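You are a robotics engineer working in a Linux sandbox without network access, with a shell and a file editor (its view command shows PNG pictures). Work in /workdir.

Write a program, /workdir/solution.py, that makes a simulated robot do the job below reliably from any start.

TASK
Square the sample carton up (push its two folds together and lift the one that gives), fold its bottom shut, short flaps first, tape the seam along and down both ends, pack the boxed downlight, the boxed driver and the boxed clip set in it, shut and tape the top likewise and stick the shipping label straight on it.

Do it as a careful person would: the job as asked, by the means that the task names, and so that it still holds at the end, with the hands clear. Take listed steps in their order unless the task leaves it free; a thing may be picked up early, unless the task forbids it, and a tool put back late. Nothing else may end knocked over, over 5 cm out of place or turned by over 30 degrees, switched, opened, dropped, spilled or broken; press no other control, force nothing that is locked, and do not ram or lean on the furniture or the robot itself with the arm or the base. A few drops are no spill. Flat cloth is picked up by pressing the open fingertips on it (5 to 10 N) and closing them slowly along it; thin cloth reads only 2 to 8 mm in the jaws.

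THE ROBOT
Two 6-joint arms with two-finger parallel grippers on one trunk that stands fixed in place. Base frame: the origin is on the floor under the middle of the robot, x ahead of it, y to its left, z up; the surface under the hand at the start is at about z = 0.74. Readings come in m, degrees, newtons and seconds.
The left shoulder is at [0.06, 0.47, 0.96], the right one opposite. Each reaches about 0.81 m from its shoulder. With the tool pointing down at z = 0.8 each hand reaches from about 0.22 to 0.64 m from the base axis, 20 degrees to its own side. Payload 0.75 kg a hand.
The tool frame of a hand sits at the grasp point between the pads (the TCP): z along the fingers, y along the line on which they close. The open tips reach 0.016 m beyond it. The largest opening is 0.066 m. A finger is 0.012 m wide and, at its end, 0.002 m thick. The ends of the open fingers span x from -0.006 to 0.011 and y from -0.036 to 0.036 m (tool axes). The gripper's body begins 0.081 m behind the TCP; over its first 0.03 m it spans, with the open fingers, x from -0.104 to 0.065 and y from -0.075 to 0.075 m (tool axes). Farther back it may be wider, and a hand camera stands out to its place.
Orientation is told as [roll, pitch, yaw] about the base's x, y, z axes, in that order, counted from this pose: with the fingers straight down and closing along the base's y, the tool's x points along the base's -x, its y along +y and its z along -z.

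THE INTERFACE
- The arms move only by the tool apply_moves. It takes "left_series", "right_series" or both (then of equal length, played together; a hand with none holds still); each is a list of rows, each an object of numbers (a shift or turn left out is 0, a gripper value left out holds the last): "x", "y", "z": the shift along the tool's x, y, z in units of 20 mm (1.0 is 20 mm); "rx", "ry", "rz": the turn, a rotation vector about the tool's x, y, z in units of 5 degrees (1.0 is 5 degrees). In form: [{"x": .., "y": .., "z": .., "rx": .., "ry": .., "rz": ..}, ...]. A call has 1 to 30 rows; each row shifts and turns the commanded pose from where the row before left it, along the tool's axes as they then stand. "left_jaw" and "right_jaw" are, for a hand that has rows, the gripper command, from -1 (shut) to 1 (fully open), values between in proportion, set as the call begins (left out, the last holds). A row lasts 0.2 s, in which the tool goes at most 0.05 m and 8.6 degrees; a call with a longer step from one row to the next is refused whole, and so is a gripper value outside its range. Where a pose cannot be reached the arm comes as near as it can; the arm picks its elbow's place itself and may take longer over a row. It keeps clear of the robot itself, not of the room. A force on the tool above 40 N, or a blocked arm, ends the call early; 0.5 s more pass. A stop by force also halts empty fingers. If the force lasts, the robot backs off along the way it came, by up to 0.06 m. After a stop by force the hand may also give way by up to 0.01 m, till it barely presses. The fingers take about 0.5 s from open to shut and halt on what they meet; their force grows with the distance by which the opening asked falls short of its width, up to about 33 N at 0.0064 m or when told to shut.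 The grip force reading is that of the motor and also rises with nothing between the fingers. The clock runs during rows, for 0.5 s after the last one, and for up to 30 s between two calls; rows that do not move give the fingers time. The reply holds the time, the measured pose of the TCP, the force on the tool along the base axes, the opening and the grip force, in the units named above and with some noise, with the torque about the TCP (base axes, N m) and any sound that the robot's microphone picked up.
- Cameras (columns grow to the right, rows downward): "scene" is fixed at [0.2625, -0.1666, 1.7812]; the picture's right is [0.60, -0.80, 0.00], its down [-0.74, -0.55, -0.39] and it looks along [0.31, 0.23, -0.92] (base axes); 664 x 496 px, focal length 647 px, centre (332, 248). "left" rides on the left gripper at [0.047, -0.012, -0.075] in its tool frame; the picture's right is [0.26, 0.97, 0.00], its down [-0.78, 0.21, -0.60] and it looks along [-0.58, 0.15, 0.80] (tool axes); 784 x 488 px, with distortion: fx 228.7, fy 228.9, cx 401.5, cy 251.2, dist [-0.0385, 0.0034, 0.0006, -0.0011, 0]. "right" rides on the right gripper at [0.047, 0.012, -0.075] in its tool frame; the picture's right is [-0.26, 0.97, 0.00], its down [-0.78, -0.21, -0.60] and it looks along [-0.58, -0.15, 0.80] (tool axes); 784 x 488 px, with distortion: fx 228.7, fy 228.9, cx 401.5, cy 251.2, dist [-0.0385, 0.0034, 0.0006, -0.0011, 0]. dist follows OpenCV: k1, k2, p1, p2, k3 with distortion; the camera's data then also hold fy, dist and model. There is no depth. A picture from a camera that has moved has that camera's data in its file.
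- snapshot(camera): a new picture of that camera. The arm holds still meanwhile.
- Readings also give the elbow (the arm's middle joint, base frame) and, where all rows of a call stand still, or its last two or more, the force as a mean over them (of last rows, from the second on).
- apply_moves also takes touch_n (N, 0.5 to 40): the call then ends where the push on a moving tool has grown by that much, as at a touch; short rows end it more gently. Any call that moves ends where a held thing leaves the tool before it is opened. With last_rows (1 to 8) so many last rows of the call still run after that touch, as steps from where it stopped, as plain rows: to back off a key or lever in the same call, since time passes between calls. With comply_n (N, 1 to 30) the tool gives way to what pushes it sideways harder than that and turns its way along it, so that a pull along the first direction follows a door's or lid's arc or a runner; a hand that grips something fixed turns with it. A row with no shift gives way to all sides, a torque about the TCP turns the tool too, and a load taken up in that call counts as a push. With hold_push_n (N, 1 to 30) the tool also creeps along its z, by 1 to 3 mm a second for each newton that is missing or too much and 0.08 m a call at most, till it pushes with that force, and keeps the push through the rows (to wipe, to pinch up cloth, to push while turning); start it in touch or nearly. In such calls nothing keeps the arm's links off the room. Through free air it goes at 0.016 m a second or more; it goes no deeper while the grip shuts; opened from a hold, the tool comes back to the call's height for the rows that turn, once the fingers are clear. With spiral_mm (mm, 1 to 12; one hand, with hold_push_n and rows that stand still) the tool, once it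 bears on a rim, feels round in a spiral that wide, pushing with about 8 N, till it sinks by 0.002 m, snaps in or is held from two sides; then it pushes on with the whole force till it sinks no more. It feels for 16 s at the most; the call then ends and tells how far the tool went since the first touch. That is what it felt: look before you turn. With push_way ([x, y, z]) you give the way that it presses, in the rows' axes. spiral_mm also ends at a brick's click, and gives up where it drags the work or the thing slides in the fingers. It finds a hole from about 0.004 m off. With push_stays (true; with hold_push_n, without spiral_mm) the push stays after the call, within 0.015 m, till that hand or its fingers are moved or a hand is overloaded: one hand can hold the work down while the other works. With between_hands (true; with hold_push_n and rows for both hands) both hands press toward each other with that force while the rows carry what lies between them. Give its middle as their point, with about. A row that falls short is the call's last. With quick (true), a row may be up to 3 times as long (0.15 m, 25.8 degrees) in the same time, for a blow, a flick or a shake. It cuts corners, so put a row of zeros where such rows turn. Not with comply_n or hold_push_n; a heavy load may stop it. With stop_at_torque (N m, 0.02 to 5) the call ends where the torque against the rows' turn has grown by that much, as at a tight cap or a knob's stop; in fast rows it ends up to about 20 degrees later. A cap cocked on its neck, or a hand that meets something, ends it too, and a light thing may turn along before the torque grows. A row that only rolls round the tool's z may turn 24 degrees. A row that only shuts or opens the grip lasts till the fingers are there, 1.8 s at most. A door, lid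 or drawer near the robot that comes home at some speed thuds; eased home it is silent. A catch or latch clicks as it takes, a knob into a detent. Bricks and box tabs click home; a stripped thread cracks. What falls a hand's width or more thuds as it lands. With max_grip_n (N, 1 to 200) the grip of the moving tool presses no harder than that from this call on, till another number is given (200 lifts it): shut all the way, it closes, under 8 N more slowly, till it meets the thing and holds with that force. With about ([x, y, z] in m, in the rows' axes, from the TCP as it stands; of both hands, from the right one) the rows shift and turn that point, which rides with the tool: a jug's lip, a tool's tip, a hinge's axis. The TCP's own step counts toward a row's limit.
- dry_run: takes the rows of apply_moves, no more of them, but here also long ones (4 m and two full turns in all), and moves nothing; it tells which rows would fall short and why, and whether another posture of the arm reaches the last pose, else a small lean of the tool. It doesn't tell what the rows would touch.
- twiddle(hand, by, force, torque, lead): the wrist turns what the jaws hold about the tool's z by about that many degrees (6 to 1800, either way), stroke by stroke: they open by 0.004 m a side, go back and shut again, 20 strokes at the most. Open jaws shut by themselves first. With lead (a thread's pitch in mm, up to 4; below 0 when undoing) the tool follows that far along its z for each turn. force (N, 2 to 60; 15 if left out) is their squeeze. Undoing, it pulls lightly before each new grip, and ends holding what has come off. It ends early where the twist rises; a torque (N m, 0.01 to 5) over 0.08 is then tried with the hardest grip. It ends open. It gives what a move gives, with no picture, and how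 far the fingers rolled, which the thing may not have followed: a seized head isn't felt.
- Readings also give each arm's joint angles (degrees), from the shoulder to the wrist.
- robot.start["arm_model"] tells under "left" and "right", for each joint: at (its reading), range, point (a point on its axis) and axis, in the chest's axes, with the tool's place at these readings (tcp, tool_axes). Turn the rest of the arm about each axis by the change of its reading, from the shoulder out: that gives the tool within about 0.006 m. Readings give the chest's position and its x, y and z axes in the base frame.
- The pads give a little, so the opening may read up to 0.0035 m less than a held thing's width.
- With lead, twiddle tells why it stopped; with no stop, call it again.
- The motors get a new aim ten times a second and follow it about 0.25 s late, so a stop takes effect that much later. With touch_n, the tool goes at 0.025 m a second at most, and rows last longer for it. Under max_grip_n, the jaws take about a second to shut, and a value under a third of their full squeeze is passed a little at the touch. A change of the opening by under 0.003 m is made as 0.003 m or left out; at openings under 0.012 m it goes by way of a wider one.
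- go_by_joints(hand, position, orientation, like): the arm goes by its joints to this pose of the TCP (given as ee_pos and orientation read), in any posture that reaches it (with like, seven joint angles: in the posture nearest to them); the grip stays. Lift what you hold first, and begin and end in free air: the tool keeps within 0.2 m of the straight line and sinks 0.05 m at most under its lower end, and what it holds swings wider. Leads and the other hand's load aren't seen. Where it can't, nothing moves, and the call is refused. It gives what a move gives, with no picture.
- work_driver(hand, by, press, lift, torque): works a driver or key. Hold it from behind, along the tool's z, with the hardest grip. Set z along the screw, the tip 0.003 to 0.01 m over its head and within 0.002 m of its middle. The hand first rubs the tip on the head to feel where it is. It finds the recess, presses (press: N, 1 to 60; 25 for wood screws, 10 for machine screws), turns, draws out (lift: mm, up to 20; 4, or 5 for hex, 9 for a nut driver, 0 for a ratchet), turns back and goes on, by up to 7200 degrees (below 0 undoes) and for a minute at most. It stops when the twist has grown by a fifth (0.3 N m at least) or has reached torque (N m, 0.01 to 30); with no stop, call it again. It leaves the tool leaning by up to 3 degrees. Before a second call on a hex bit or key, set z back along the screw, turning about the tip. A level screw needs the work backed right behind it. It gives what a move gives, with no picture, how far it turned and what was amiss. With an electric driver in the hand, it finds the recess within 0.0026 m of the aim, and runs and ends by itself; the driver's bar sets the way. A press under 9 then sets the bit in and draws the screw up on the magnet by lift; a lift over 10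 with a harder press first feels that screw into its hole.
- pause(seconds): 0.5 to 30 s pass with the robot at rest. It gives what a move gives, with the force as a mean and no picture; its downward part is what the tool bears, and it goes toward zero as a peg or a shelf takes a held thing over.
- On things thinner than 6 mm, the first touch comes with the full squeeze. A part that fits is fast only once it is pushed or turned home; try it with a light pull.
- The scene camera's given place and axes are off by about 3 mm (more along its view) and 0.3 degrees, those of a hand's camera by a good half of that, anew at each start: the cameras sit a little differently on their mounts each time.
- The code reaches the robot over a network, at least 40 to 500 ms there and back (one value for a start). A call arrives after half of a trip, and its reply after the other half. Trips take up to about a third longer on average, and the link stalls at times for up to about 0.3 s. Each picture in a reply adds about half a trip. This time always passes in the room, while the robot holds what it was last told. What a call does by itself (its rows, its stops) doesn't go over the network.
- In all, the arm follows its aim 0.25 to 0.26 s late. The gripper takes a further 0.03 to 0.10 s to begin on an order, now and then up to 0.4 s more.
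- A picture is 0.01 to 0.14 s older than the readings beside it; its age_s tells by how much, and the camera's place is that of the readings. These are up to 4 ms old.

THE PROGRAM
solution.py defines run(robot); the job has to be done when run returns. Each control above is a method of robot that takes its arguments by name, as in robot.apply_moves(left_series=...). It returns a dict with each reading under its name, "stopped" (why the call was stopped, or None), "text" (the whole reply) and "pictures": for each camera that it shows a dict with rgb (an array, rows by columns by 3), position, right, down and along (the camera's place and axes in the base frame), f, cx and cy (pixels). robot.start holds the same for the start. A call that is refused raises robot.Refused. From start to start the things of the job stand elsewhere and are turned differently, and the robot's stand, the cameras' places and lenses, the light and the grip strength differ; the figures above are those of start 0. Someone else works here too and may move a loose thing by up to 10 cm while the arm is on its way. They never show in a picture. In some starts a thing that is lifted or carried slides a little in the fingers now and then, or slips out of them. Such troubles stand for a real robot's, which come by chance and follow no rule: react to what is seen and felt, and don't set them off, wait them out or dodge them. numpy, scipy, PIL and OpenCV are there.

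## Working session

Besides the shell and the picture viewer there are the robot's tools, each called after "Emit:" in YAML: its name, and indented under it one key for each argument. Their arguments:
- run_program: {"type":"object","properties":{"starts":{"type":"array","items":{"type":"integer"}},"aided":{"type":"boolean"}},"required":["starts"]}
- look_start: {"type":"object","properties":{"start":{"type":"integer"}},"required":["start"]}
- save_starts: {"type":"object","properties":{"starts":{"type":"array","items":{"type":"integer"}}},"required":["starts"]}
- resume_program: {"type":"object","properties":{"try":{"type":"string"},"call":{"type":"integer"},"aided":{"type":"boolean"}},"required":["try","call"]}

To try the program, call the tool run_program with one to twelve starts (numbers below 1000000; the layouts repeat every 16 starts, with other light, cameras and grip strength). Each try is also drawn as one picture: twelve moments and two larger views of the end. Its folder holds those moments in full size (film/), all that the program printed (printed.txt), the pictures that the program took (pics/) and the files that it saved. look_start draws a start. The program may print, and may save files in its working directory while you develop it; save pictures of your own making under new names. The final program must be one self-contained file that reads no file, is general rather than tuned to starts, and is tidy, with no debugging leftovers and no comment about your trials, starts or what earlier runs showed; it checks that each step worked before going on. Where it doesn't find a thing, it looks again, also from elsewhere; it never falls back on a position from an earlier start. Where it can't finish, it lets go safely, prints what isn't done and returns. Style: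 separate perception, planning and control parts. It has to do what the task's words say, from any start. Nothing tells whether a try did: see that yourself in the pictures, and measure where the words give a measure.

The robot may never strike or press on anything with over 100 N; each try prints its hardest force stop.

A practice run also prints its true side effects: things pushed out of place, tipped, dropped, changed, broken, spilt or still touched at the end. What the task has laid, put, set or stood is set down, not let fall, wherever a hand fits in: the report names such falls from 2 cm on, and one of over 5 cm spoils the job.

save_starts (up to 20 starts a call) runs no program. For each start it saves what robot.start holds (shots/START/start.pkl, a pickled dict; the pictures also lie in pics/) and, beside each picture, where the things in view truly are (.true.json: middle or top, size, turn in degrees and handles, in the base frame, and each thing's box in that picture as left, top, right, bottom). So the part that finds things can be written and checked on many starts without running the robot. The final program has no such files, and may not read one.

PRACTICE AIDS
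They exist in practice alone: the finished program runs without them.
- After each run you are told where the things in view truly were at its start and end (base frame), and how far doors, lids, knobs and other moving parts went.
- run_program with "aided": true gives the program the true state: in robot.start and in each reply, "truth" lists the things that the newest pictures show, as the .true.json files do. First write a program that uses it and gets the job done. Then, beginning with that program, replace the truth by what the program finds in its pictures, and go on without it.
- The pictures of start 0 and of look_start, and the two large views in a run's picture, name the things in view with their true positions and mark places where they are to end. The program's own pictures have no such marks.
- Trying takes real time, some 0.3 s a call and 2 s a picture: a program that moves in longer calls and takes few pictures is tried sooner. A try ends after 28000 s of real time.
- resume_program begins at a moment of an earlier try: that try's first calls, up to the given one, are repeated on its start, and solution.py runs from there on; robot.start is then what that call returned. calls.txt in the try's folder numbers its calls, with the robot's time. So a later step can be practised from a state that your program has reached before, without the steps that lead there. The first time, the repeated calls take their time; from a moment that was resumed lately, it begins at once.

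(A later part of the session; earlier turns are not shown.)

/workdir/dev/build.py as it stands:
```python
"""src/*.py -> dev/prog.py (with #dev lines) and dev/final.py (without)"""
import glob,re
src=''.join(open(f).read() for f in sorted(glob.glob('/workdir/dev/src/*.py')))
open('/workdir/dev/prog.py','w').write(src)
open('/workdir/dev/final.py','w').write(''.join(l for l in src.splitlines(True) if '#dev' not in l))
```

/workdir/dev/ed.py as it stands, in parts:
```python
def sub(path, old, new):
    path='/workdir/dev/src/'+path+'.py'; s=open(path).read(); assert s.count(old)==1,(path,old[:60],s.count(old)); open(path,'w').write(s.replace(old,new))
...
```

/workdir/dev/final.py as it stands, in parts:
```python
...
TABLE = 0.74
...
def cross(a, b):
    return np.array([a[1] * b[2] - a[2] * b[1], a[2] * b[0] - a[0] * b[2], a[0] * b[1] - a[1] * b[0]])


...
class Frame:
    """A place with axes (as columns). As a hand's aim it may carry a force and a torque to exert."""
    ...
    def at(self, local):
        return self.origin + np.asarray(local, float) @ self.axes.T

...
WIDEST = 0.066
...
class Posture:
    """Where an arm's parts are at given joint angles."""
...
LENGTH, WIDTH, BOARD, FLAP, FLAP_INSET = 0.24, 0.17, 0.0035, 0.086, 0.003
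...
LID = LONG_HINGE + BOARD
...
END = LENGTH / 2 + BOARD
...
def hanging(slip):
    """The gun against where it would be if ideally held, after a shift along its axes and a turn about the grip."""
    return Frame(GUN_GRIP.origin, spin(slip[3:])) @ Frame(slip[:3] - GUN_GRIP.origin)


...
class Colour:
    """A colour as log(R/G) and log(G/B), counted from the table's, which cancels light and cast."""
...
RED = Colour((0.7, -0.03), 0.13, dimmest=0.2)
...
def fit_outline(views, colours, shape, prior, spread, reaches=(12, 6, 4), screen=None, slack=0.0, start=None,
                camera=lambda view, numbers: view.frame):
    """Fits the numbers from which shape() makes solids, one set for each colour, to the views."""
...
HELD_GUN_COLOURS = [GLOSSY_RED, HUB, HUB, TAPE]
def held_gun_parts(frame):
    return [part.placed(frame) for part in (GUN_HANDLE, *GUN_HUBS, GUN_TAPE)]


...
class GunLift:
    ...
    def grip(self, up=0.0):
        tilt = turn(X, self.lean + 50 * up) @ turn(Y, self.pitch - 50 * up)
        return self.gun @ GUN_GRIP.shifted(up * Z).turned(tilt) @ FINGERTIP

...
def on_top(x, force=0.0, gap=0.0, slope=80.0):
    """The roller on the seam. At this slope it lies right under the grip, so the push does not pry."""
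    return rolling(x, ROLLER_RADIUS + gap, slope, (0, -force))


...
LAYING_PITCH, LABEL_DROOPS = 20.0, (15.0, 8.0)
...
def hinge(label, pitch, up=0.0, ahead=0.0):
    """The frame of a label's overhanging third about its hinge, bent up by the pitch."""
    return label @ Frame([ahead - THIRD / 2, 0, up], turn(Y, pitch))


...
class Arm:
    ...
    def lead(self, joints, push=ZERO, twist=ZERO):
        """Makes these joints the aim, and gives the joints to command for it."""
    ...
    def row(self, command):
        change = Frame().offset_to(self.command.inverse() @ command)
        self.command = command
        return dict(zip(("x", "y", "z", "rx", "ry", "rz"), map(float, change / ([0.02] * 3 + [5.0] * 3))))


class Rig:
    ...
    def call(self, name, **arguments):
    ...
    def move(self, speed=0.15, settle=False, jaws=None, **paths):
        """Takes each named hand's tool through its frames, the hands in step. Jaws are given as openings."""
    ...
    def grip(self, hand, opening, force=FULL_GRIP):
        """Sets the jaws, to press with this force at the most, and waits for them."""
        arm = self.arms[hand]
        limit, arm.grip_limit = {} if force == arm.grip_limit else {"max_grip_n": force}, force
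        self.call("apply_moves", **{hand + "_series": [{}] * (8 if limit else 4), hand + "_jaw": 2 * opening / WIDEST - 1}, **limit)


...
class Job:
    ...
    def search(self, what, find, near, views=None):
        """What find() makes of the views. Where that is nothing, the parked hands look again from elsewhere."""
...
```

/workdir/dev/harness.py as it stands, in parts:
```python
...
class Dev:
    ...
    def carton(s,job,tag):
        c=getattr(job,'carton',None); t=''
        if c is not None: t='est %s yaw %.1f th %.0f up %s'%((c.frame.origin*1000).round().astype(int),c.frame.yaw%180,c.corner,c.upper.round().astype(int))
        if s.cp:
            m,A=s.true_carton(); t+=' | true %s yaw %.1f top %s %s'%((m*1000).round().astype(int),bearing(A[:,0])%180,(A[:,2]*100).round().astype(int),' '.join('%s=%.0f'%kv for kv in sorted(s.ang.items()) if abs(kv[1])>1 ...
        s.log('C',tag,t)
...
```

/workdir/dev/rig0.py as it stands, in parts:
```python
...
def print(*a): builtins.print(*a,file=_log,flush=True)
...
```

```bash
cd /workdir; ls runs | tail -12; for s in 12 3 6 9 10 2 5 8; do echo "== $s"; grep -h "DROP\|LANDED\|BACK\|MOVE GUN\|slid\|TROUBLE" runs/104_start$s/log.txt | cut -c1-190; done
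```

```text
103_start52
103_start53
103_start54
103_start55
104_start10
104_start12
104_start2
104_start3
104_start5
104_start6
104_start8
104_start9
== 12
85/145 DROP True 0.20 [ 434.9 -282.9  974.4]
113/188 T LANDED red tape gun [ 806 -628  789] yaw 156.0 tilt 90
134/243 TROUBLE OutOfReach the tape gun lies so that it cannot be taken return_gun:2875 bring_gun:2832
141/274 TROUBLE OutOfReach the tape gun lies so that it cannot be taken return_gun:2875 bring_gun:2832
== 3
87/142 DROP True 0.13 [ 402.6 -255.5  908.8]
115/184 T LANDED red tape gun [ 707 -673  769] yaw 83.0 tilt 0
133/236    MOVE GUN 0 13 [ 716.6 -639.6  796. ] [ 0.6 -0.1 -0.8]
148/294 T slid red tape gun [ 420 -466  772] yaw 81.0 tilt 9
155/301    MOVE GUN 200 13 [ 423.9 -518.7  755. ] [ 0.  0. -1.]
168/341 T slid red tape gun [ 397 -457  769] yaw 5.0 tilt 0
176/350 T BACK red tape gun [ 397 -457  769] yaw 5.0 tilt 0
193/382 DROP False 0.78 [ 539.  -208.8  886.3]
220/420 T LANDED red tape gun [ 653 -201  806] yaw 123.0 tilt 90
255/527 TROUBLE Trouble the tape gun is not to be seen return_gun:2875 bring_gun:2826 see_gun:2424 search:2388
293/665 TROUBLE Trouble the tape gun is not to be seen return_gun:2875 bring_gun:2826 see_gun:2424 search:2388
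== 6
86/153 DROP False 0.12 [ 588.2 -508.3  910.5]
113/198 T LANDED red tape gun [ 518 -279  798] yaw 115.0 tilt 91
148/311 TROUBLE Trouble the tape gun is not to be seen return_gun:2875 bring_gun:2826 see_gun:2424 search:2388
186/456 TROUBLE Trouble the tape gun is not to be seen return_gun:2875 bring_gun:2826 see_gun:2424 search:2388
== 9
86/137 DROP False 0.42 [ 548.  -342.9  893.1]
113/176 T LANDED red tape gun [ 592 -138  797] yaw 95.0 tilt 24
117/177    MOVE GUN 0 13 [ 596.5 -114.   796. ] [ 0.3  0.2 -0.9]
140/268 TROUBLE Trouble the tape gun is not to be seen return_gun:2875 bring_gun:2835 come_over_gun:2818 see_gun:2424 search:2388
151/306    MOVE GUN 0 13 [ 596.9 -114.3  796. ] [ 0.3  0.2 -0.9]
174/382 TROUBLE Trouble the tape gun is not to be seen return_gun:2875 bring_gun:2835 come_over_gun:2818 see_gun:2424 search:2388
== 10
84/171 DROP False 0.64 [ 588.1 -242.2  940.7]
111/211 T LANDED red tape gun [ 603 -421 1031] yaw -31.0 tilt 98
115/213    MOVE GUN 0 13 [561.2  16.7 796. ] [ 0.4  0.4 -0.8]
127/299 T slid red tape gun [ 503 -111  782] yaw 150.0 tilt 0
134/307    MOVE GUN 0 13 [480.4 -98.7 796. ] [ 0.  0. -1.]
157/383 TROUBLE Trouble the tape gun is not to be seen return_gun:2875 bring_gun:2835 come_over_gun:2818 see_gun:2424 search:2388
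185/479    MOVE GUN 0 13 [483.4 -94.4 796. ] [ 0.  0. -1.]
208/571 TROUBLE Trouble the tape gun is not to be seen return_gun:2875 bring_gun:2835 come_over_gun:2818 see_gun:2424 search:2388
== 2
84/139 DROP True 0.42 [ 453.9 -335.8  905.7]
112/180 T LANDED red tape gun [ 577 -638  767] yaw 133.0 tilt 176
130/233    MOVE GUN 200 13 [ 629.1 -707.8  755. ] [ 0.2 -0.2 -0.9]
153/320 TROUBLE Trouble the tape gun is not to be seen return_gun:2875 bring_gun:2835 come_over_gun:2818 see_gun:2424 search:2388
181/413    MOVE GUN 200 13 [ 628.7 -709.5  755. ] [ 0.2 -0.3 -0.9]
204/478 TROUBLE Trouble the tape gun is not to be seen return_gun:2875 bring_gun:2835 come_over_gun:2818 see_gun:2424 search:2388
== 5
84/160 DROP False 0.36 [ 550.  -269.1  895.8]
111/206 T LANDED red tape gun [ 445 -295  767] yaw 165.0 tilt 176
115/208    MOVE GUN 200 13 [ 499.9 -325.9  755. ] [ 0.  0. -1.]
131/261 T slid red tape gun [ 400 -306  767] yaw -175.0 tilt 176
139/272    MOVE GUN 12 12 [ 532.  -312.3  747.5] [ 0.3  0.  -1. ]
154/331 T slid red tape gun [ 408 -309  773] yaw 3.0 tilt 6
162/344 T BACK red tape gun [ 405 -309  769] yaw 4.0 tilt 0
182/385 DROP False 0.67 [ 543.  -198.1  942.9]
209/431 T LANDED red tape gun [ 483 -340 1033] yaw -15.0 tilt 93
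213/432 TROUBLE OutOfReach the tape gun lies so that it cannot be taken return_gun:2875 bring_gun:2832
219/432 TROUBLE OutOfReach the tape gun lies so that it cannot be taken return_gun:2875 bring_gun:2832
== 8
87/144 DROP True 0.14 [ 416.9 -267.1  980. ]
115/188 T LANDED red tape gun [ 749 -636  769] yaw 129.0 tilt 0
136/244    MOVE GUN 0 13 [ 731.9 -610.1  796. ] [ 0.6 -0.1 -0.8]
149/297 T slid red tape gun [ 512 -497  769] yaw 128.0 tilt 0
156/305    MOVE GUN 200 13 [ 547.5 -525.7  755. ] [ 0.  0. -1.]
172/343 T slid red tape gun [ 487 -485  769] yaw -9.0 tilt 0
180/352 T BACK red tape gun [ 487 -485  769] yaw -9.0 tilt 0
201/391 DROP True 0.78 [ 567.5 -487.8  917.6]
229/433 T LANDED red tape gun [ 744 -609  769] yaw 96.0 tilt 0
250/489    MOVE GUN 0 13 [ 743.6 -577.2  796. ] [ 0.6 -0.1 -0.8]
265/544 T slid red tape gun [ 514 -492  772] yaw 95.0 tilt 9
272/552    MOVE GUN 200 13 [ 524.6 -545.2  755. ] [ 0.  0. -1.]
287/586 T slid red tape gun [ 488 -483  769] yaw -8.0 tilt 0
295/595 T BACK red tape gun [ 488 -483  769] yaw -8.0 tilt 0
316/633 DROP True 0.30 [ 450.9 -323.8  903. ]
344/675 T LANDED red tape gun [ 759 -604  769] yaw 131.0 tilt 0
365/731    MOVE GUN 0 13 [ 741.6 -578.9  796. ] [ 0.6 -0.1 -0.8]
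379/784 T slid red tape gun [ 511 -497  769] yaw 129.0 tilt 0
386/792    MOVE GUN 200 13 [ 547.9 -525.8  755. ] [ 0.  0. -1.]
402/830 T slid red tape gun [ 490 -485  769] yaw -8.0 tilt 0
410/838 T BACK red tape gun [ 490 -485  769] yaw -8.0 tilt 0
```

```bash
cd /workdir; cat dev/exp/drops.py; wc dev/src/*; wc dev/final.py
```

```text
import sys; sys.path.insert(0,'/workdir/dev')
import harness
from prog import *
def drops(job,dev,mark):
    rig=job.rig; rng=np.random.default_rng(int(abs(rig.calibration.numbers[0])*1e6))
    for k in range(3):
        job.persist(job.take_gun,('right',))
        F=upright_carton(0.385,-0.04,SEAM,90,closed_below=bool(rng.integers(2))).frame
        home=job.right.aim; back=rng.random()<0.6
        far=F@plan_leaving_seam()[2] if back else F@on_wall(FAR_END,0.03,gap=0.04)
        a,b=(far,home) if back else (home,far); u=rng.uniform(0.1,0.8)
        if back: rig.move(right=[far])
        rig.move(right=[a.blend(b,u)])
        dev.log('DROP',back,'%.2f'%u,job.right.pose.origin*1000)
        call=rig.call
        def loose(name,**kw):
            rig.call=call; del rig.__dict__['call']
            return call(name,max_grip_n=1,right_jaw=-1,**kw)
        rig.call=loose
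        try: rig.move(right=[b]*4); rig.wait(2)
        except Trouble as e: pass
        rig.call('apply_moves',right_series=[{}],max_grip_n=200)
        job.right.unload(); job.let_go('right')
        rig.look_around(); job.tour('right',lookouts('right',np.array([0.6,-0.7,TABLE])))
        dev.things('LANDED','gun'); mark('landed')
        job.persist(job.return_gun,('right',),tries=2)
        dev.things('BACK','gun')
def run(robot): harness.run(robot,steps=1,extra=drops)
   228   1010   8213 dev/src/10_geometry.py
   235   1443  11041 dev/src/20_shapes.py
   711   4647  37700 dev/src/30_perception.py
    72    463   3397 dev/src/40_planning.py
   194   1206   9475 dev/src/42_plan_room.py
   133    985   6823 dev/src/44_plan_carton.py
    81    580   3961 dev/src/46_plan_flaps.py
   189   1427  10194 dev/src/47_plan_tape.py
    69    436   3579 dev/src/48_plan_packing.py
    72    477   3687 dev/src/49_plan_label.py
   277   1526  14035 dev/src/50_control.py
   866   4294  43739 dev/src/60_job.py
  3127  18494 155844 total
  3062  18025 151530 dev/final.py
```

```bash
cd /workdir; grep -n "def " dev/src/60_job.py | head -80; sed -n '/def search/,/def see_label/p' dev/src/60_job.py | head -90
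```

```text
7:def columns(pairs):
12:def placed(frame, pairs):
19:    def __init__(self, robot):
27:    def steps(self):
44:    def persist(self, step, hands=HANDS, tries=3):
59:    def let_go(self, hand):
80:    def park(self, *hands):
93:    def approach(self, hand, path, opening=None):
107:    def tour(self, hand, poses):
117:    def search(self, what, find, near, views=None):
130:    def see_flat_carton(self):
137:    def see_carton(self, views=None):
145:    def see_box(self, name, views=None):
146:        def find(views):
158:    def see_gun(self, views=None):
159:        def find(views):
167:    def see_hold(self, pry=0.0):
174:    def see_held_gun(self, most_slip=0.03):
181:    def see_seam(self):
190:    def see_label(self, near, views=None):
196:    def learn_arms(self):
223:    def make_room(self):
246:    def set_aside(self, name, zone):
256:    def hand_over(self, name):
267:    def draw_in(self, name):
286:    def transfer(self, hand, name, grip, spot):
292:    def pick_box(self, hand, name, grip):
309:    def set_down(self, hand, spot, above=0.0):
320:    def slide_flat_carton(self, start, goal):
337:    def square_up(self):
350:    def expect_lying(self, ground, *corners):
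353:    def lift_fold(self):
367:    def overbend(self):
368:        def slid(far):
391:    def tumble(self, plan, goal):
402:    def stand_up(self):
409:    def turn_over(self):
416:    def place_carton(self, place, yaw):
438:    def fold_short_flaps(self):
459:    def bend_far_flap(self):
493:    def come_to_flap(self, hand, near, fold):
498:    def fold_long_flaps(self):
521:    def check_shut(self):
528:    def seal(self):
542:    def plan_gun_lift(self):
544:        def spare(lift):
553:    def come_over_gun(self):
561:    def bring_gun(self, goal):
588:    def take_gun(self):
609:    def return_gun(self):
616:    def put_gun_back(self):
640:    def pry_on_wall(self, place, free, pry, torque):
657:    def tape_wall(self, end, torque):
683:    def land_on_top(self):
696:    def tape_top(self):
713:    def hold_seam(self):
720:    def tape_seam(self, parts, torque):
748:    def pack(self, name):
760:    def plan_putting_in(self, name):
772:    def put_in(self, name, grip, turned):
794:    def take_label(self):
811:    def lay_label(self):
833:    def press_label(self):
842:    def dab(self, label, spots):
857:def run(robot):
    def search(self, what, find, near, views=None):
        """What find() makes of the views. Where that is nothing, the parked hands look again from elsewhere."""
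        views = views or self.rig.look_around()
        found = find(views)
        for hand in sorted(HANDS, key=lambda hand: -SIDE[hand] * near[1]):
            if found is None and self.rig.arms[hand].parked:
                DEV.log("ELSEWHERE", what, hand, getattr(DEV, "fits", ""))  #dev
                views += self.tour(hand, lookouts(hand, near))
                found = find(views)
        if found is None:
            raise Trouble(f"the {what} is not to be seen")
        return found

    def see_flat_carton(self):
        find = partial(find_flat_carton, near=place_of(self.carton.frame), screen=self.scene.obstacles())
        place = self.search("flat carton", find, self.carton.frame.origin)
        self.carton = flat_carton(*place)
        DEV.carton(self, "flat")  #dev
        return place

    def see_carton(self, views=None):
        """Looks whether the carton has become as expected or is as it was, and how it stands."""
        guesses = self.expected + [self.carton]
        DEV.guessed(self, guesses)  #dev
        find = partial(find_carton, guesses=guesses, screen=self.scene.obstacles())
        self.carton, self.expected = self.search("carton", find, guesses[0].frame.origin, views), []
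        DEV.carton(self, "seen " + DEV.fits)  #dev

    def see_box(self, name, views=None):
        def find(views):
            return (find_box(views, name, papers, place_of(known.frame), known.floor, screen)
                    or find_box(views, name, papers, screen=screen))

        known, papers = self.scene.boxes[name], self.scene.papers()
        screen = self.scene.obstacles(but=name) + self.carton.solids()
        box = self.search(name, find, known.frame.origin, views)
        box.frame = box.frame.turned(turn(Z, 180 * (box.frame.axes[:, 0] @ known.frame.axes[:, 0] < 0)))
        self.scene.boxes[name] = box
        DEV.things("est %s %.0f" % ((box.frame.origin * 1000).round(), box.frame.yaw), name)  #dev
        return box

    def see_gun(self, views=None):
        def find(views):
            return find_gun(views, place_of(self.scene.gun), screen) or find_gun(views, screen=screen)

        screen = self.scene.obstacles(but="gun") + self.carton.solids()
        self.scene.gun = self.search("tape gun", find, self.scene.gun.origin, views)
        DEV.things("est %s %.0f" % ((self.scene.gun.origin * 1000).round(), self.scene.gun.yaw), "gun")  #dev
        return self.scene.gun

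    def see_hold(self, pry=0.0):
        """How the gun is held now; it is thought to be pried so much farther than it was."""
        views = self.rig.look("right"), self.rig.look("scene")
        if self.right.opening < 0.012:
            raise Trouble("the tape gun is not in the hand")
        return self.hold.followed(*views, self.right.tcp, pry)

    def see_held_gun(self, most_slip=0.03):
        """Looks how the gun hangs in the hand, and makes its roller the tool."""
        self.hold = self.see_hold()
        self.right.tool = gun_as_tool(self.hold.hang)
        if self.hold.slip[0] > most_slip:
            raise Trouble("the tape gun has slid in the fingers")

    def see_seam(self):
        """Sees to it that the flaps stay shut by themselves, and gives the parts of the seam that are bare."""
        views = self.rig.look_around()
        self.see_carton(views)
        self.check_shut()
        for hand, end in (("right", FAR_END), ("left", NEAR_END)):
            views += self.tour(hand, plan_end_views(self.carton, end))
        return bare_parts(views, self.carton, self.scene.obstacles() + self.carton.solids())

    def see_label(self, near, views=None):
```

```bash
cd /workdir; sed -n '/def come_over_gun/,/def lay_seam\|def tape_seam/p' dev/src/60_job.py | head -130; sed -n '/^def gun_parts/,/^def find_label\|^def label/p' dev/src/30_perception.py | head -120
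```

```text
    def come_over_gun(self):
        """Opens the right hand above the gun, and sees from there that it still lies as it did."""
        known = self.scene.gun
        self.rig.grip("right", WIDEST)
        if not is_near(known, self.see_gun(self.rig.look_around("right")), 0.015, 10):
            raise Trouble("the tape gun has been moved")
        self.gun_home = self.gun_home or self.scene.gun

    def bring_gun(self, goal):
        """Sees to it that the gun lies on its plate at a place, however and wherever it has come to rest."""
        rig, arm = self.rig, self.right
        for _ in range(8):
            gun = self.see_gun()
            if gun.axes[2, 2] > 0.5 and is_near(gun, goal, 0.025, 15):
                return
            moves = plan_gun_moves(gun, goal, self.scene.obstacles(but="gun") + self.carton.solids())
            path, force = next((move for move in moves if arm.best_spare(move[0]) > 3), (None, 0))
            if path is None:
                raise OutOfReach("the tape gun lies so that it cannot be taken")
            DEV.log("   MOVE GUN", force, len(path), path[1].origin * 1000, path[1].axes[:, 2])  #dev
            self.approach("right", path)
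            self.come_over_gun()
            rig.move(right=[path[0], path[1].pushing().shifted(-0.04 * path[1].axes[:, 2])], settle=True,
                     jaws={"right": GUN_OPENING if force else 0.0})
            rig.move(right=path[1:2], speed=0.06)
            if force:
                rig.grip("right", 0.0, force)
            rig.move(right=path[1:-1], speed=0.05)
            DEV.peek(self, "slid", "gun", cam="right")  #dev
            if force:
                rig.grip("right", GUN_OPENING)
            rig.move(right=path[-1:])
            self.park("right")
        raise Trouble("the tape gun cannot be brought to its place")

    def take_gun(self):
        """Takes the gun by its handle, with the wrist flipped. One that does not lie handy is first brought to lie so."""
        rig, arm, gun = self.rig, self.right, self.see_gun()
        if not (gun.axes[2, 2] > 0.5 and is_near(gun, self.gun_start, 0.12, 40) and self.plan_gun_lift()):
            self.bring_gun(self.gun_start)
        lift = self.plan_gun_lift()
        if lift:
            rig.swing("right", arm.postures(lift.grip(0.13))[1])
            self.come_over_gun()
            lift = self.gun_lift = self.plan_gun_lift()
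        if not lift:
            raise OutOfReach("the tape gun lies so that it cannot be taken")
        rig.move(right=[lift.grip(0.13), lift.grip(0.06)], settle=True, jaws={"right": GUN_OPENING})
        rig.move(right=[lift.grip()] * 3, speed=0.06)
        DEV.hands(self, "at gun")  #dev
        rig.grip("right", 0.0)
        self.hold, arm.tool = Hold(lift.hang), gun_as_tool(lift.hang, 90)
        arm.load, arm.weight, arm.weight_centre = "tape gun", GUN_WEIGHT, GUN_GRIP.local(GUN_BALANCE)
        rig.move(right=lift.rollers(), speed=0.1)
        self.see_held_gun()

    def return_gun(self):
        """Sees to it that the gun lies where it was taken from."""
        if self.right.load:
            self.put_gun_back()
            self.park("right")
        self.bring_gun(self.gun_home)

    def put_gun_back(self):
        """Lays the gun down as it was taken up. It is looked at once more over its place, as it may have slid."""
        rig, arm, lift = self.rig, self.right, self.gun_lift
        away = [self.carton.frame @ roller for roller in plan_leaving_seam()]
        ahead = self.carton.frame.local(arm.aim.origin)
        if ahead[1] < 0.1:
            rise = arm.aim.pushing().shifted(Z * max(0.0, LID + 0.04 - ahead[2]))
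            rig.move(right=[rise] + away[1 if ahead[0] > 0 else 2:])
        for stops in (1, 2):
            self.see_held_gun(math.inf)
            DEV.gun(self, "back")  #dev
            arm.tool = FINGERTIP
            ways = (replace(lift, sweep=sweep, lean=lift.lean + more).laying(self.hold.hang)
                    for more in (0, 4) for sweep in GUN_SWEEPS)
            path = first_good(ways, arm.spare, 4.0)
            DEV.log("   lay", arm.spare(path))  #dev
            rig.move(right=path[:stops], settle=stops == 2)
        rig.move(right=path[2:], speed=0.06)
        self.scene.gun = lift.gun
        arm.unload()
        rig.move(right=[arm.aim] * 2)
        rig.grip("right", GUN_OPENING)
        rig.move(right=[arm.aim.shifted(0.13 * Z).turned(turn(lift.gun.axes[:, 0], 6) @ turn(lift.gun.axes[:, 1], -6))])

    def pry_on_wall(self, place, free, pry, torque):
        """Sets the roller on a place of an end wall, and pries on till the wrist bears that much torque more than when free.

        Gives the pry that it took, or None if the roller has slipped off.
        """
        frame, end, z = place
        arm, most = self.right, 0.0
        while True:
            self.rig.move(right=[frame @ on_wall(end, z, pry, 4.5)] * 2, speed=0.025)
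            borne = end * (arm.torque - free) @ arm.tcp.axes[:, 2]
            DEV.log("      pry %.1f borne %.2f op %.1f" % (pry, borne, arm.opening * 1000))  #dev
            if borne < max(most - 0.2, 0.02 * pry - 0.1):
                return None
            if borne > torque or pry >= MOST_PRY:
                return pry
            most, pry = max(most, borne), min(pry + min(1 + 6 * (torque - borne), 3.5), MOST_PRY)

    def tape_wall(self, end, torque):
        """Presses the roller on an end wall, anew if it is seen to wander off, and rolls it down and up that wall."""
        rig = self.rig
        for tried, drift in enumerate(WALL_DRIFTS[end], 1):
            self.see_held_gun()
            frame, z, rolled = self.carton.frame @ Frame(-drift * Y), WALL_STARTS[end], False
            rig.move(right=[frame @ on_wall(end, z, gap=0.011)], speed=0.05, settle=True)
            DEV.gun(self, "ready")  #dev
            rig.heard.clear()  #dev
            free = self.right.torque
            pry = self.pry_on_wall((frame, end, z), free, 2.0, torque)
            DEV.gun(self, "z %.0f pry %d rips %d" % (z * 1000, pry or -1, rig.times_heard("rip")), ())  #dev
            if pry:
                roller = self.right.tcp @ gun_as_tool(self.see_hold(-0.75 * end * pry).hang)
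                _, aside, height = self.carton.frame.local(roller.origin) - LID * Z
                DEV.gun(self, "seen %.0f %.0f" % (aside * 1000, height * 1000), ())  #dev
                rolled = abs(aside + WALL_DRIFTS[end][-1]) < 0.011 or tried == len(WALL_DRIFTS[end])
            for stop in WALL_RUNS[end] if rolled else ():
                if pry:
                    z = stop + np.clip(WALL_STARTS[end] - height, -0.008, 0.016 if end == NEAR_END else 0.008)
                    pry = self.pry_on_wall((frame, end, z), free, pry, torque)
                    DEV.gun(self, "run %.0f p%d rips %d" % (z * 1000, pry or -1, rig.times_heard("rip")))  #dev
            rig.move(right=[frame @ on_wall(end, z, 3, gap=0.012)], speed=0.05)
            if rolled:
                return

def gun_parts(frame):
    """The parts of the gun as they show from above; the strip of tape does so only when the gun stands on edge."""
    tape = GUN_TAPE if abs(frame.axes[2, 2]) < 0.5 else GUN_ROLL
    return [part.placed(frame) for part in [GUN_HANDLE, *GUN_HUBS, tape, GUN_PLATE]]


def find_gun(views, near=None, screen=None):
    """The frame of the tape gun, however it rests on the table, or None."""
    shapes = [lambda v, rest=rest: gun_parts(resting_gun(*v, rest)) for rest in GUN_RESTS]
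    found = locate(views, GUN_COLOURS, shapes, TABLE + 0.045, np.arange(-180, 180, 8), near, screen, WIDE_AREA)
    return found and resting_gun(*found[1], GUN_RESTS[found[0]])


def find_label(views):
```

```bash
cd /workdir; python3 dev/build.py; python3 - <<'E'
import ast,re,collections
src=open('dev/final.py').read()
t=ast.parse(src)
names=collections.Counter()
for n in ast.walk(t):
    if isinstance(n,ast.Name) and isinstance(n.ctx,ast.Load): names[n.id]+=1
    if isinstance(n,ast.Attribute) and isinstance(n.ctx,ast.Load): names[n.attr]+=1
    if isinstance(n,ast.keyword) and n.arg: names[n.arg]+=0
defs=[]
for n in ast.walk(t):
    if isinstance(n,(ast.FunctionDef,ast.ClassDef)): defs.append((n.name,n.lineno))
    if isinstance(n,ast.Name) and isinstance(n.ctx,ast.Store): defs.append((n.id,n.lineno))
    if isinstance(n,ast.Attribute) and isinstance(n.ctx,ast.Store): defs.append((n.attr,n.lineno))
    if isinstance(n,(ast.Import,ast.ImportFrom)):
        for a in n.names: defs.append((a.asname or a.name,n.lineno))
print([d for d in defs if names[d[0]]==0 and not d[0].startswith('_')])
# unused args
for f in ast.walk(t):
    if isinstance(f,ast.FunctionDef):
        used={n.id for n in ast.walk(f) if isinstance(n,ast.Name)}
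        un=[a.arg for a in f.args.args if a.arg not in used and a.arg not in('self','cls')]
        if un: print('arg',f.name,un)
L=src.split('\n'); print(len(L),[ (i+1,len(l)) for i,l in enumerate(L) if len(l)>125])
print([l for l in L if re.search(r'DEV|#dev|TODO|trial|start [0-9]|run [0-9]|truth',l)])
E
grep -n "heard\|RED\b" dev/src/*.py | cut -c1-170; sed -n 1,50p dev/final.py
```

```text
[('run', 3053), ('times_heard', 2134)]
3063 [(1108, 129), (1162, 131), (1232, 126), (1235, 134), (1578, 127), (1832, 128), (1940, 126), (1946, 129), (1966, 128), (2159, 127), (2169, 127), (2245, 132), (2892, 132), (3010, 126)]
['        trial, solids = Calibration(values[3:]), flat_carton(*values[:3]).solids()', '        return np.concatenate([found.misses(solids, trial.camera_frame(found.view)) + found.view.bias', '                               - trial.edge_bias(found.view) for found in edges])', '    found, trials = [], ((False, 0.65, 1.0), (True, 0.52, 0.65)) if near is None else ((True, 0.65, 1.0),)', '            for lenient, least, worth in trials:']
dev/src/30_perception.py:24:RED = Colour((0.7, -0.03), 0.13, dimmest=0.2)
dev/src/30_perception.py:25:HUB = replace(RED, on_dark=True)
dev/src/30_perception.py:26:GLOSSY_RED = Colour((0.15, -0.12), 0.3, strongest=9.0, dimmest=0.22, on_dark=True)
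dev/src/30_perception.py:634:HELD_GUN_COLOURS = [GLOSSY_RED, HUB, HUB, TAPE]
dev/src/50_control.py:149:        self.heard, self.at_rest = [], True
dev/src/50_control.py:159:        if reply.get("heard"):
dev/src/50_control.py:160:            self.heard.append(str(reply["heard"]))
dev/src/50_control.py:163:    def times_heard(self, sound):
dev/src/50_control.py:164:        return sum(heard.count(sound) for heard in self.heard)
dev/src/60_job.py:665:            rig.heard.clear()  #dev
dev/src/60_job.py:668:            DEV.gun(self, "z %.0f pry %d rips %d" % (z * 1000, pry or -1, rig.times_heard("rip")), ())  #dev
dev/src/60_job.py:678:                    DEV.gun(self, "run %.0f p%d rips %d" % (z * 1000, pry or -1, rig.times_heard("rip")))  #dev
dev/src/60_job.py:699:        rig.heard.clear()  #dev
dev/src/60_job.py:702:        DEV.gun(self, "third rips %d" % rig.times_heard("rip"))  #dev
dev/src/60_job.py:710:        DEV.gun(self, "end rips %d" % rig.times_heard("rip"))  #dev
"""Squares up the sample carton, shuts and tapes it round the three boxes, and labels it.

The parts, in this order: geometry, the robot's and the things' shapes, perception, planning,
control, and the steps of the job. Units are metres, degrees, newtons and seconds.
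"""
import copy
import itertools
import math
import re
from contextlib import suppress
from dataclasses import dataclass, field, replace
from functools import partial

import cv2
import numpy as np
from scipy.ndimage import map_coordinates
from scipy.optimize import least_squares
from scipy.spatial.transform import Rotation


class Trouble(Exception):
    """A step cannot go on as planned."""


class OutOfReach(Trouble):
    """An arm cannot take a pose or follow a path."""


# ======================================================================================
# Geometry
# ======================================================================================

X, Y, Z = np.eye(3)
ZERO = np.zeros(3)
TABLE = 0.74


def sin(angle):
    return math.sin(math.radians(angle))


def cos(angle):
    return math.cos(math.radians(angle))


def norm(vector):
    return float(np.linalg.norm(vector))


def unit(vector):
```

```bash
cd /workdir; sed -n 140,200p dev/src/50_control.py; sed -n 1,45p dev/src/30_perception.py; awk 'length>125 && !/#dev/ {print FILENAME":"FNR": "$0}' dev/src/*.py
```

```text
class Rig:
    """Both arms and the cameras. All moves are given as true frames of the hands' tools."""

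    def __init__(self, robot):
        self.robot, self.calibration = robot, Calibration()
        self.arms = {hand: Arm(hand, self.calibration, robot.start) for hand in HANDS}
        self.left, self.right = self.arms.values()
        self.heard, self.at_rest = [], True

    def call(self, name, **arguments):
        try:
            reply = getattr(self.robot, name)(**arguments)
        except self.robot.Refused as refusal:
            raise OutOfReach(str(refusal)) from refusal
        for arm in self.arms.values():
            arm.note(reply)
        self.at_rest = name == "pause"
        if reply.get("heard"):
            self.heard.append(str(reply["heard"]))
        return reply

    def times_heard(self, sound):
        return sum(heard.count(sound) for heard in self.heard)

    def look(self, camera):
        if not self.at_rest:
            self.wait(0.9)
        picture = self.robot.snapshot(camera=camera)["pictures"][camera]
        view = View(camera, picture, {hand: (arm.joints, arm.opening) for hand, arm in self.arms.items()})
        DEV.saw(self, view)  #dev
        return self.calibration.correct(view)

    def look_around(self, *hands):
        """Views from the scene camera, from the parked hands and from the named ones."""
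        return [self.look(camera) for camera in ("scene",) + HANDS
                if camera not in HANDS or camera in hands or self.arms[camera].parked]

    def wait(self, seconds):
        while seconds > 0:
            self.call("pause", seconds=min(seconds, 30))
            seconds -= 30

    def move(self, speed=0.15, settle=False, jaws=None, **paths):
        """Takes each named hand's tool through its frames, the hands in step. Jaws are given as openings."""
        arms = [self.arms[hand] for hand in paths]
        dense = densify([[arm.aim] + list(paths[arm.hand]) for arm in arms], speed * ROW_TIME)
        courses = [arm.course(frames) for arm, frames in zip(arms, dense)]
        commands = [[Posture(arm.hand, arm.lead(joints, frame.push, frame.twist)).tcp for joints, frame in zip(course, frames)]
                    for arm, course, frames in zip(arms, courses, dense)]
        self.play(arms, [rest + rest[-1:] * (3 if settle else 1) for rest in commands], jaws or {})
        DEV.moved(self, arms, settle)  #dev
        if settle:
            self.settle(*paths)

    def play(self, arms, commands, jaws):
        """Sends commanded poses as rows. It goes on where only something has slid off a hand that carries nothing."""
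        while commands[0]:
            commands, done = densify([[arm.command] + rest for arm, rest in zip(arms, commands)], 0.048, 8.2), MOST_ROWS
            series = {arm.hand + "_series": [arm.row(command) for command in rest[:done]] for arm, rest in zip(arms, commands)}


# ======================================================================================
# Perception: pictures, colours and outlines
# ======================================================================================

@dataclass(frozen=True)
class Colour:
    """A colour as log(R/G) and log(G/B), counted from the table's, which cancels light and cast."""
    chroma: tuple
    stray: float
    strongest: float = 3.5
    dimmest: float = 0.28
    on_dark: bool = False
    stickers: bool = False
    pale: bool = False


CARD = Colour((0.16, 0.19), 0.06)
WHITE = Colour((-0.033, -0.072), 0.045, strongest=2.8, dimmest=0.45, pale=True)
PAPER = Colour((-0.045, -0.10), 0.05, strongest=2.0, dimmest=0.8, on_dark=True, pale=True)
BLUE = Colour((-0.42, -0.5), 0.14, dimmest=0.15, stickers=True)
YELLOW = Colour((0.12, 1.05), 0.17, stickers=True)
RED = Colour((0.7, -0.03), 0.13, dimmest=0.2)
HUB = replace(RED, on_dark=True)
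GLOSSY_RED = Colour((0.15, -0.12), 0.3, strongest=9.0, dimmest=0.22, on_dark=True)
TAPE = Colour((0.36, 0.46), 0.1, dimmest=0.2)

# The top view on which pictures are laid out; where things lie on it, and how far a falling gun may tumble.
CELL = 0.004
PLAN_X, PLAN_Y = np.arange(0.12, 0.92, CELL), np.arange(-0.9, 0.58, CELL)
GRID = np.dstack(np.meshgrid(PLAN_X, PLAN_Y, indexing="ij"))
WORK_AREA = (np.abs(GRID[..., 0] - 0.47) < 0.27) & (GRID[..., 1] > -0.66)
WIDE_AREA = (GRID[..., 0] > 0.2) & (GRID[..., 1] < 0.2)


class View:
    """One picture, with its colours, the place of its camera, and each arm's joints and opening."""

    def __init__(self, camera, picture, arms):
        self.camera, self.arms = camera, arms
        axes = Rotation.from_matrix(np.column_stack([picture[k] for k in ("right", "down", "along")])).as_matrix()
        self.given = self.frame = Frame(picture["position"], axes)
        self.focal = np.array([picture["f"], picture.get("fy", picture["f"])])
        self.centre = np.array([picture["cx"], picture["cy"]]) - 0.5
dev/src/30_perception.py:653:         return fit_outline([close, afar], HELD_GUN_COLOURS, lambda v: held_gun_parts(ideal @ hanging(v)), guess, spread, reaches)
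dev/src/30_perception.py:708:         fit = max((fit_outline([close, afar], HELD_GUN_COLOURS, parts, prior, self.spread, (24, 12, 7), start=start, camera=camera)
dev/src/40_planning.py:68:     """Poses at the hand's own side, clear of the upright carton, from which its camera sees the target and the far corner."""
dev/src/40_planning.py:71:     looks = [(eye, target) for eye in eyes] + [(np.array([0.5, s * 0.55, 1.05]), np.array([0.95, s * y, TABLE])) for y in (0.9, 0.45)]
dev/src/46_plan_flaps.py:15:     return Frame(middle + Z * height + reach * way + (BOARD + 0.002 + gap) * face + along * cross(Z, out), axes, -force * face)
dev/src/47_plan_tape.py:188:     eyes = [carton.frame.at([end * out, -end * aside, LID + up]) for out, aside, up in ((0.26, 0.17, 0.15), (0.24, 0.07, 0.14))]
dev/src/49_plan_label.py:38:                 for pitch, up, ahead in ((self.pitch, 0.02, -0.015), (self.pitch, 0.05, -0.025), (LAYING_PITCH, 0.14, -0.03))]
dev/src/49_plan_label.py:44:         return [hinge(place, LAYING_PITCH, up, short * min(up / drop, 1) ** 2) for up in (0.1, 0.062, 0.04, 0.025, 0.012, 0.004)]
dev/src/49_plan_label.py:64:     grips = sorted(itertools.product((16, 22, 28, 34, 40), (0, 15, -15, 30, 45)), key=lambda grip: grip[0] + 0.3 * abs(grip[1]))
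dev/src/50_control.py:189:         commands = [[Posture(arm.hand, arm.lead(joints, frame.push, frame.twist)).tcp for joints, frame in zip(course, frames)]
dev/src/50_control.py:200:             series = {arm.hand + "_series": [arm.row(command) for command in rest[:done]] for arm, rest in zip(arms, commands)}
dev/src/50_control.py:277:         self.call("apply_moves", **{hand + "_series": [{}] * (8 if limit else 4), hand + "_jaw": 2 * opening / WIDEST - 1}, **limit)
dev/src/60_job.py:687:             rig.move(right=[frame @ on_top(-END - 0.018, gap=0.012, slope=95), frame @ on_top(inside - END, gap=0.012)], speed=0.08)
dev/src/60_job.py:812:         """Lays the label along the carton's top, beside the seam. The left hand holds it there while the right one leaves."""
```

```bash
cd /workdir; cat > /tmp/e.py <<'E'
from ed import *
sub('50_control','''        self.heard, self.at_rest = [], True
''','''        self.at_rest = True
        self.heard = []  #dev
        self.times_heard = lambda sound: sum(heard.count(sound) for heard in self.heard)  #dev
''')
sub('50_control','''        if reply.get("heard"):
            self.heard.append(str(reply["heard"]))
        return reply

    def times_heard(self, sound):
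        return sum(heard.count(sound) for heard in self.heard)
''','''        self.heard.append(str(reply.get("heard") or ""))  #dev
        return reply
''')
sub('30_perception','''RED = Colour((0.7, -0.03), 0.13, dimmest=0.2)
HUB = replace(RED, on_dark=True)
''','''HUB = Colour((0.7, -0.03), 0.13, dimmest=0.2, on_dark=True)
''')
sub('30_perception','''        return fit_outline([close, afar], HELD_GUN_COLOURS, lambda v: held_gun_parts(ideal @ hanging(v)), guess, spread, reaches)''',
'''        return fit_outline([close, afar], HELD_GUN_COLOURS, lambda v: held_gun_parts(ideal @ hanging(v)),
                           guess, spread, reaches)''')
sub('30_perception','''        fit = max((fit_outline([close, afar], HELD_GUN_COLOURS, parts, prior, self.spread, (24, 12, 7), start=start, camera=camera)
''','''        fit = max((fit_outline([close, afar], HELD_GUN_COLOURS, parts, prior, self.spread, (24, 12, 7),
                               start=start, camera=camera)
''')
sub('40_planning','''"""Poses at the hand's own side, clear of the upright carton, from which its camera sees the target and the far corner."""''',
'''"""Poses at the hand's own side, clear of the carton, from which its camera sees the target and the far corner."""''')
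sub('40_planning','''    looks = [(eye, target) for eye in eyes] + [(np.array([0.5, s * 0.55, 1.05]), np.array([0.95, s * y, TABLE])) for y in (0.9, 0.45)]
''','''    looks = [(eye, target) for eye in eyes]
    looks += [(np.array([0.5, s * 0.55, 1.05]), np.array([0.95, s * y, TABLE])) for y in (0.9, 0.45)]
''')
sub('46_plan_flaps','''    return Frame(middle + Z * height + reach * way + (BOARD + 0.002 + gap) * face + along * cross(Z, out), axes, -force * face)
''','''    place = middle + Z * height + reach * way + (BOARD + 0.002 + gap) * face + along * cross(Z, out)
    return Frame(place, axes, -force * face)
''')
sub('47_plan_tape','''    eyes = [carton.frame.at([end * out, -end * aside, LID + up]) for out, aside, up in ((0.26, 0.17, 0.15), (0.24, 0.07, 0.14))]
''','''    eyes = [carton.frame.at([end * out, -end * aside, LID + up])
            for out, aside, up in ((0.26, 0.17, 0.15), (0.24, 0.07, 0.14))]
''')
sub('49_plan_label','''        return [hinge(place, LAYING_PITCH, up, short * min(up / drop, 1) ** 2) for up in (0.1, 0.062, 0.04, 0.025, 0.012, 0.004)]
''','''        return [hinge(place, LAYING_PITCH, up, short * min(up / drop, 1) ** 2)
                for up in (0.1, 0.062, 0.04, 0.025, 0.012, 0.004)]
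''')
sub('49_plan_label','''    grips = sorted(itertools.product((16, 22, 28, 34, 40), (0, 15, -15, 30, 45)), key=lambda grip: grip[0] + 0.3 * abs(grip[1]))
''','''    grips = sorted(itertools.product((16, 22, 28, 34, 40), (0, 15, -15, 30, 45)),
                   key=lambda grip: grip[0] + 0.3 * abs(grip[1]))
''')
sub('50_control','''        commands = [[Posture(arm.hand, arm.lead(joints, frame.push, frame.twist)).tcp for joints, frame in zip(course, frames)]
''','''        commands = [[Posture(arm.hand, arm.lead(joints, frame.push, frame.twist)).tcp
                     for joints, frame in zip(course, frames)]
''')
sub('50_control','''            series = {arm.hand + "_series": [arm.row(command) for command in rest[:done]] for arm, rest in zip(arms, commands)}
''','''            series = {arm.hand + "_series": [arm.row(command) for command in rest[:done]]
                      for arm, rest in zip(arms, commands)}
''')
sub('50_control','''        self.call("apply_moves", **{hand + "_series": [{}] * (8 if limit else 4), hand + "_jaw": 2 * opening / WIDEST - 1}, **limit)
''','''        rows = {hand + "_series": [{}] * (8 if limit else 4), hand + "_jaw": 2 * opening / WIDEST - 1}
        self.call("apply_moves", **rows, **limit)
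''')
sub('60_job','''            rig.move(right=[frame @ on_top(-END - 0.018, gap=0.012, slope=95), frame @ on_top(inside - END, gap=0.012)], speed=0.08)
''','''            coming = [on_top(-END - 0.018, gap=0.012, slope=95), on_top(inside - END, gap=0.012)]
            rig.move(right=[frame @ roller for roller in coming], speed=0.08)
''')
sub('60_job','''"""Lays the label along the carton's top, beside the seam. The left hand holds it there while the right one leaves."""''',
'''"""Lays the label on the carton's top, beside the seam. The left hand holds it there while the right one leaves."""''')
E
./py /tmp/e.py; grep -n "RED\b" dev/*.py dev/exp/*.py | grep -v "^dev/prog\|^dev/final" | cut -c1-120 | head; python3 dev/build.py; sed -n '/^def locate/,/^def find_box\|^def box/p' dev/src/30_perception.py | head -70; awk 'length>125' dev/final.py
```

```text
dev/t_hang2.py:25:    f=fit_sway([a,b],[GLOSSY_RED,HUB,HUB,TAPE],parts,np.r_[n0,np.zeros(6)],np.r_[0.005,0.001,0.003,4,6
dev/t_hang3.py:6:    f=fit_outline([b],[RED,HUB,HUB,TAPE],parts,n0,spread,reaches)
dev/t_hang4.py:27:COL=[GLOSSY_RED,HUB,HUB,TAPE]
def locate(views, colours, shapes, height, yaws, near=None, screen=None, area=WORK_AREA):
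    """Finds a thing on the table, near a place or anywhere. It may lie in several ways, each with its shape.

    Gives the number of the way and the thing's x, y and yaw, or None.
    """
    def guesses(shape):
        for spot in search_table(views, colours, shape, height, yaws, 5, area) if near is None else [near]:
            yield spot
            close = nearest_views(views, np.r_[spot[:2], height], 3)
            yield from close and search_near(close, colours, shape, height, yaws, spot, 0.06 if near is None else 0.14)

    found, trials = [], ((False, 0.65, 1.0), (True, 0.52, 0.65)) if near is None else ((True, 0.65, 1.0),)
    for way, shape in enumerate(shapes):
        for guess in guesses(shape):
            for lenient, least, worth in trials:
                fit = fit_place(views, colours, shape, height, guess, screen, lenient, least)
                if fit:
                    DEV.fit = fit if not found or worth * fit.share > max(found)[0] else DEV.fit  #dev
                    found.append((worth * fit.share, way, tuple(fit.numbers)))
                    break
            if found and max(found)[0] > 0.85:
                return way, fit.numbers
    return (max(found)[1], np.array(max(found)[2])) if found else None


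def flat_shape(place):
    return [flat_carton(*place).solids()]


def guess_flat_carton(views):
    """Roughly the flat carton's x, y and yaw, from views whose cameras are not yet known well."""
    found = find_flat_carton([view for view in views if view.camera == "scene"])
    return search_table(views, [CARD], flat_shape, TABLE, np.arange(30, 151, 4), 1)[0] if found is None else found


def find_flat_carton(views, near=None, screen=None):
    """The flat carton's x, y and yaw, or None."""
    found = locate(views, [CARD], [flat_shape], TABLE, np.arange(30, 151, 4), near, screen)
    return found and found[1]


def find_box(views, name, papers, near=None, floor=TABLE, screen=None):
                for pitch, up, ahead in ((self.pitch, 0.02, -0.015), (self.pitch, 0.05, -0.025), (LAYING_PITCH, 0.14, -0.03))]
```

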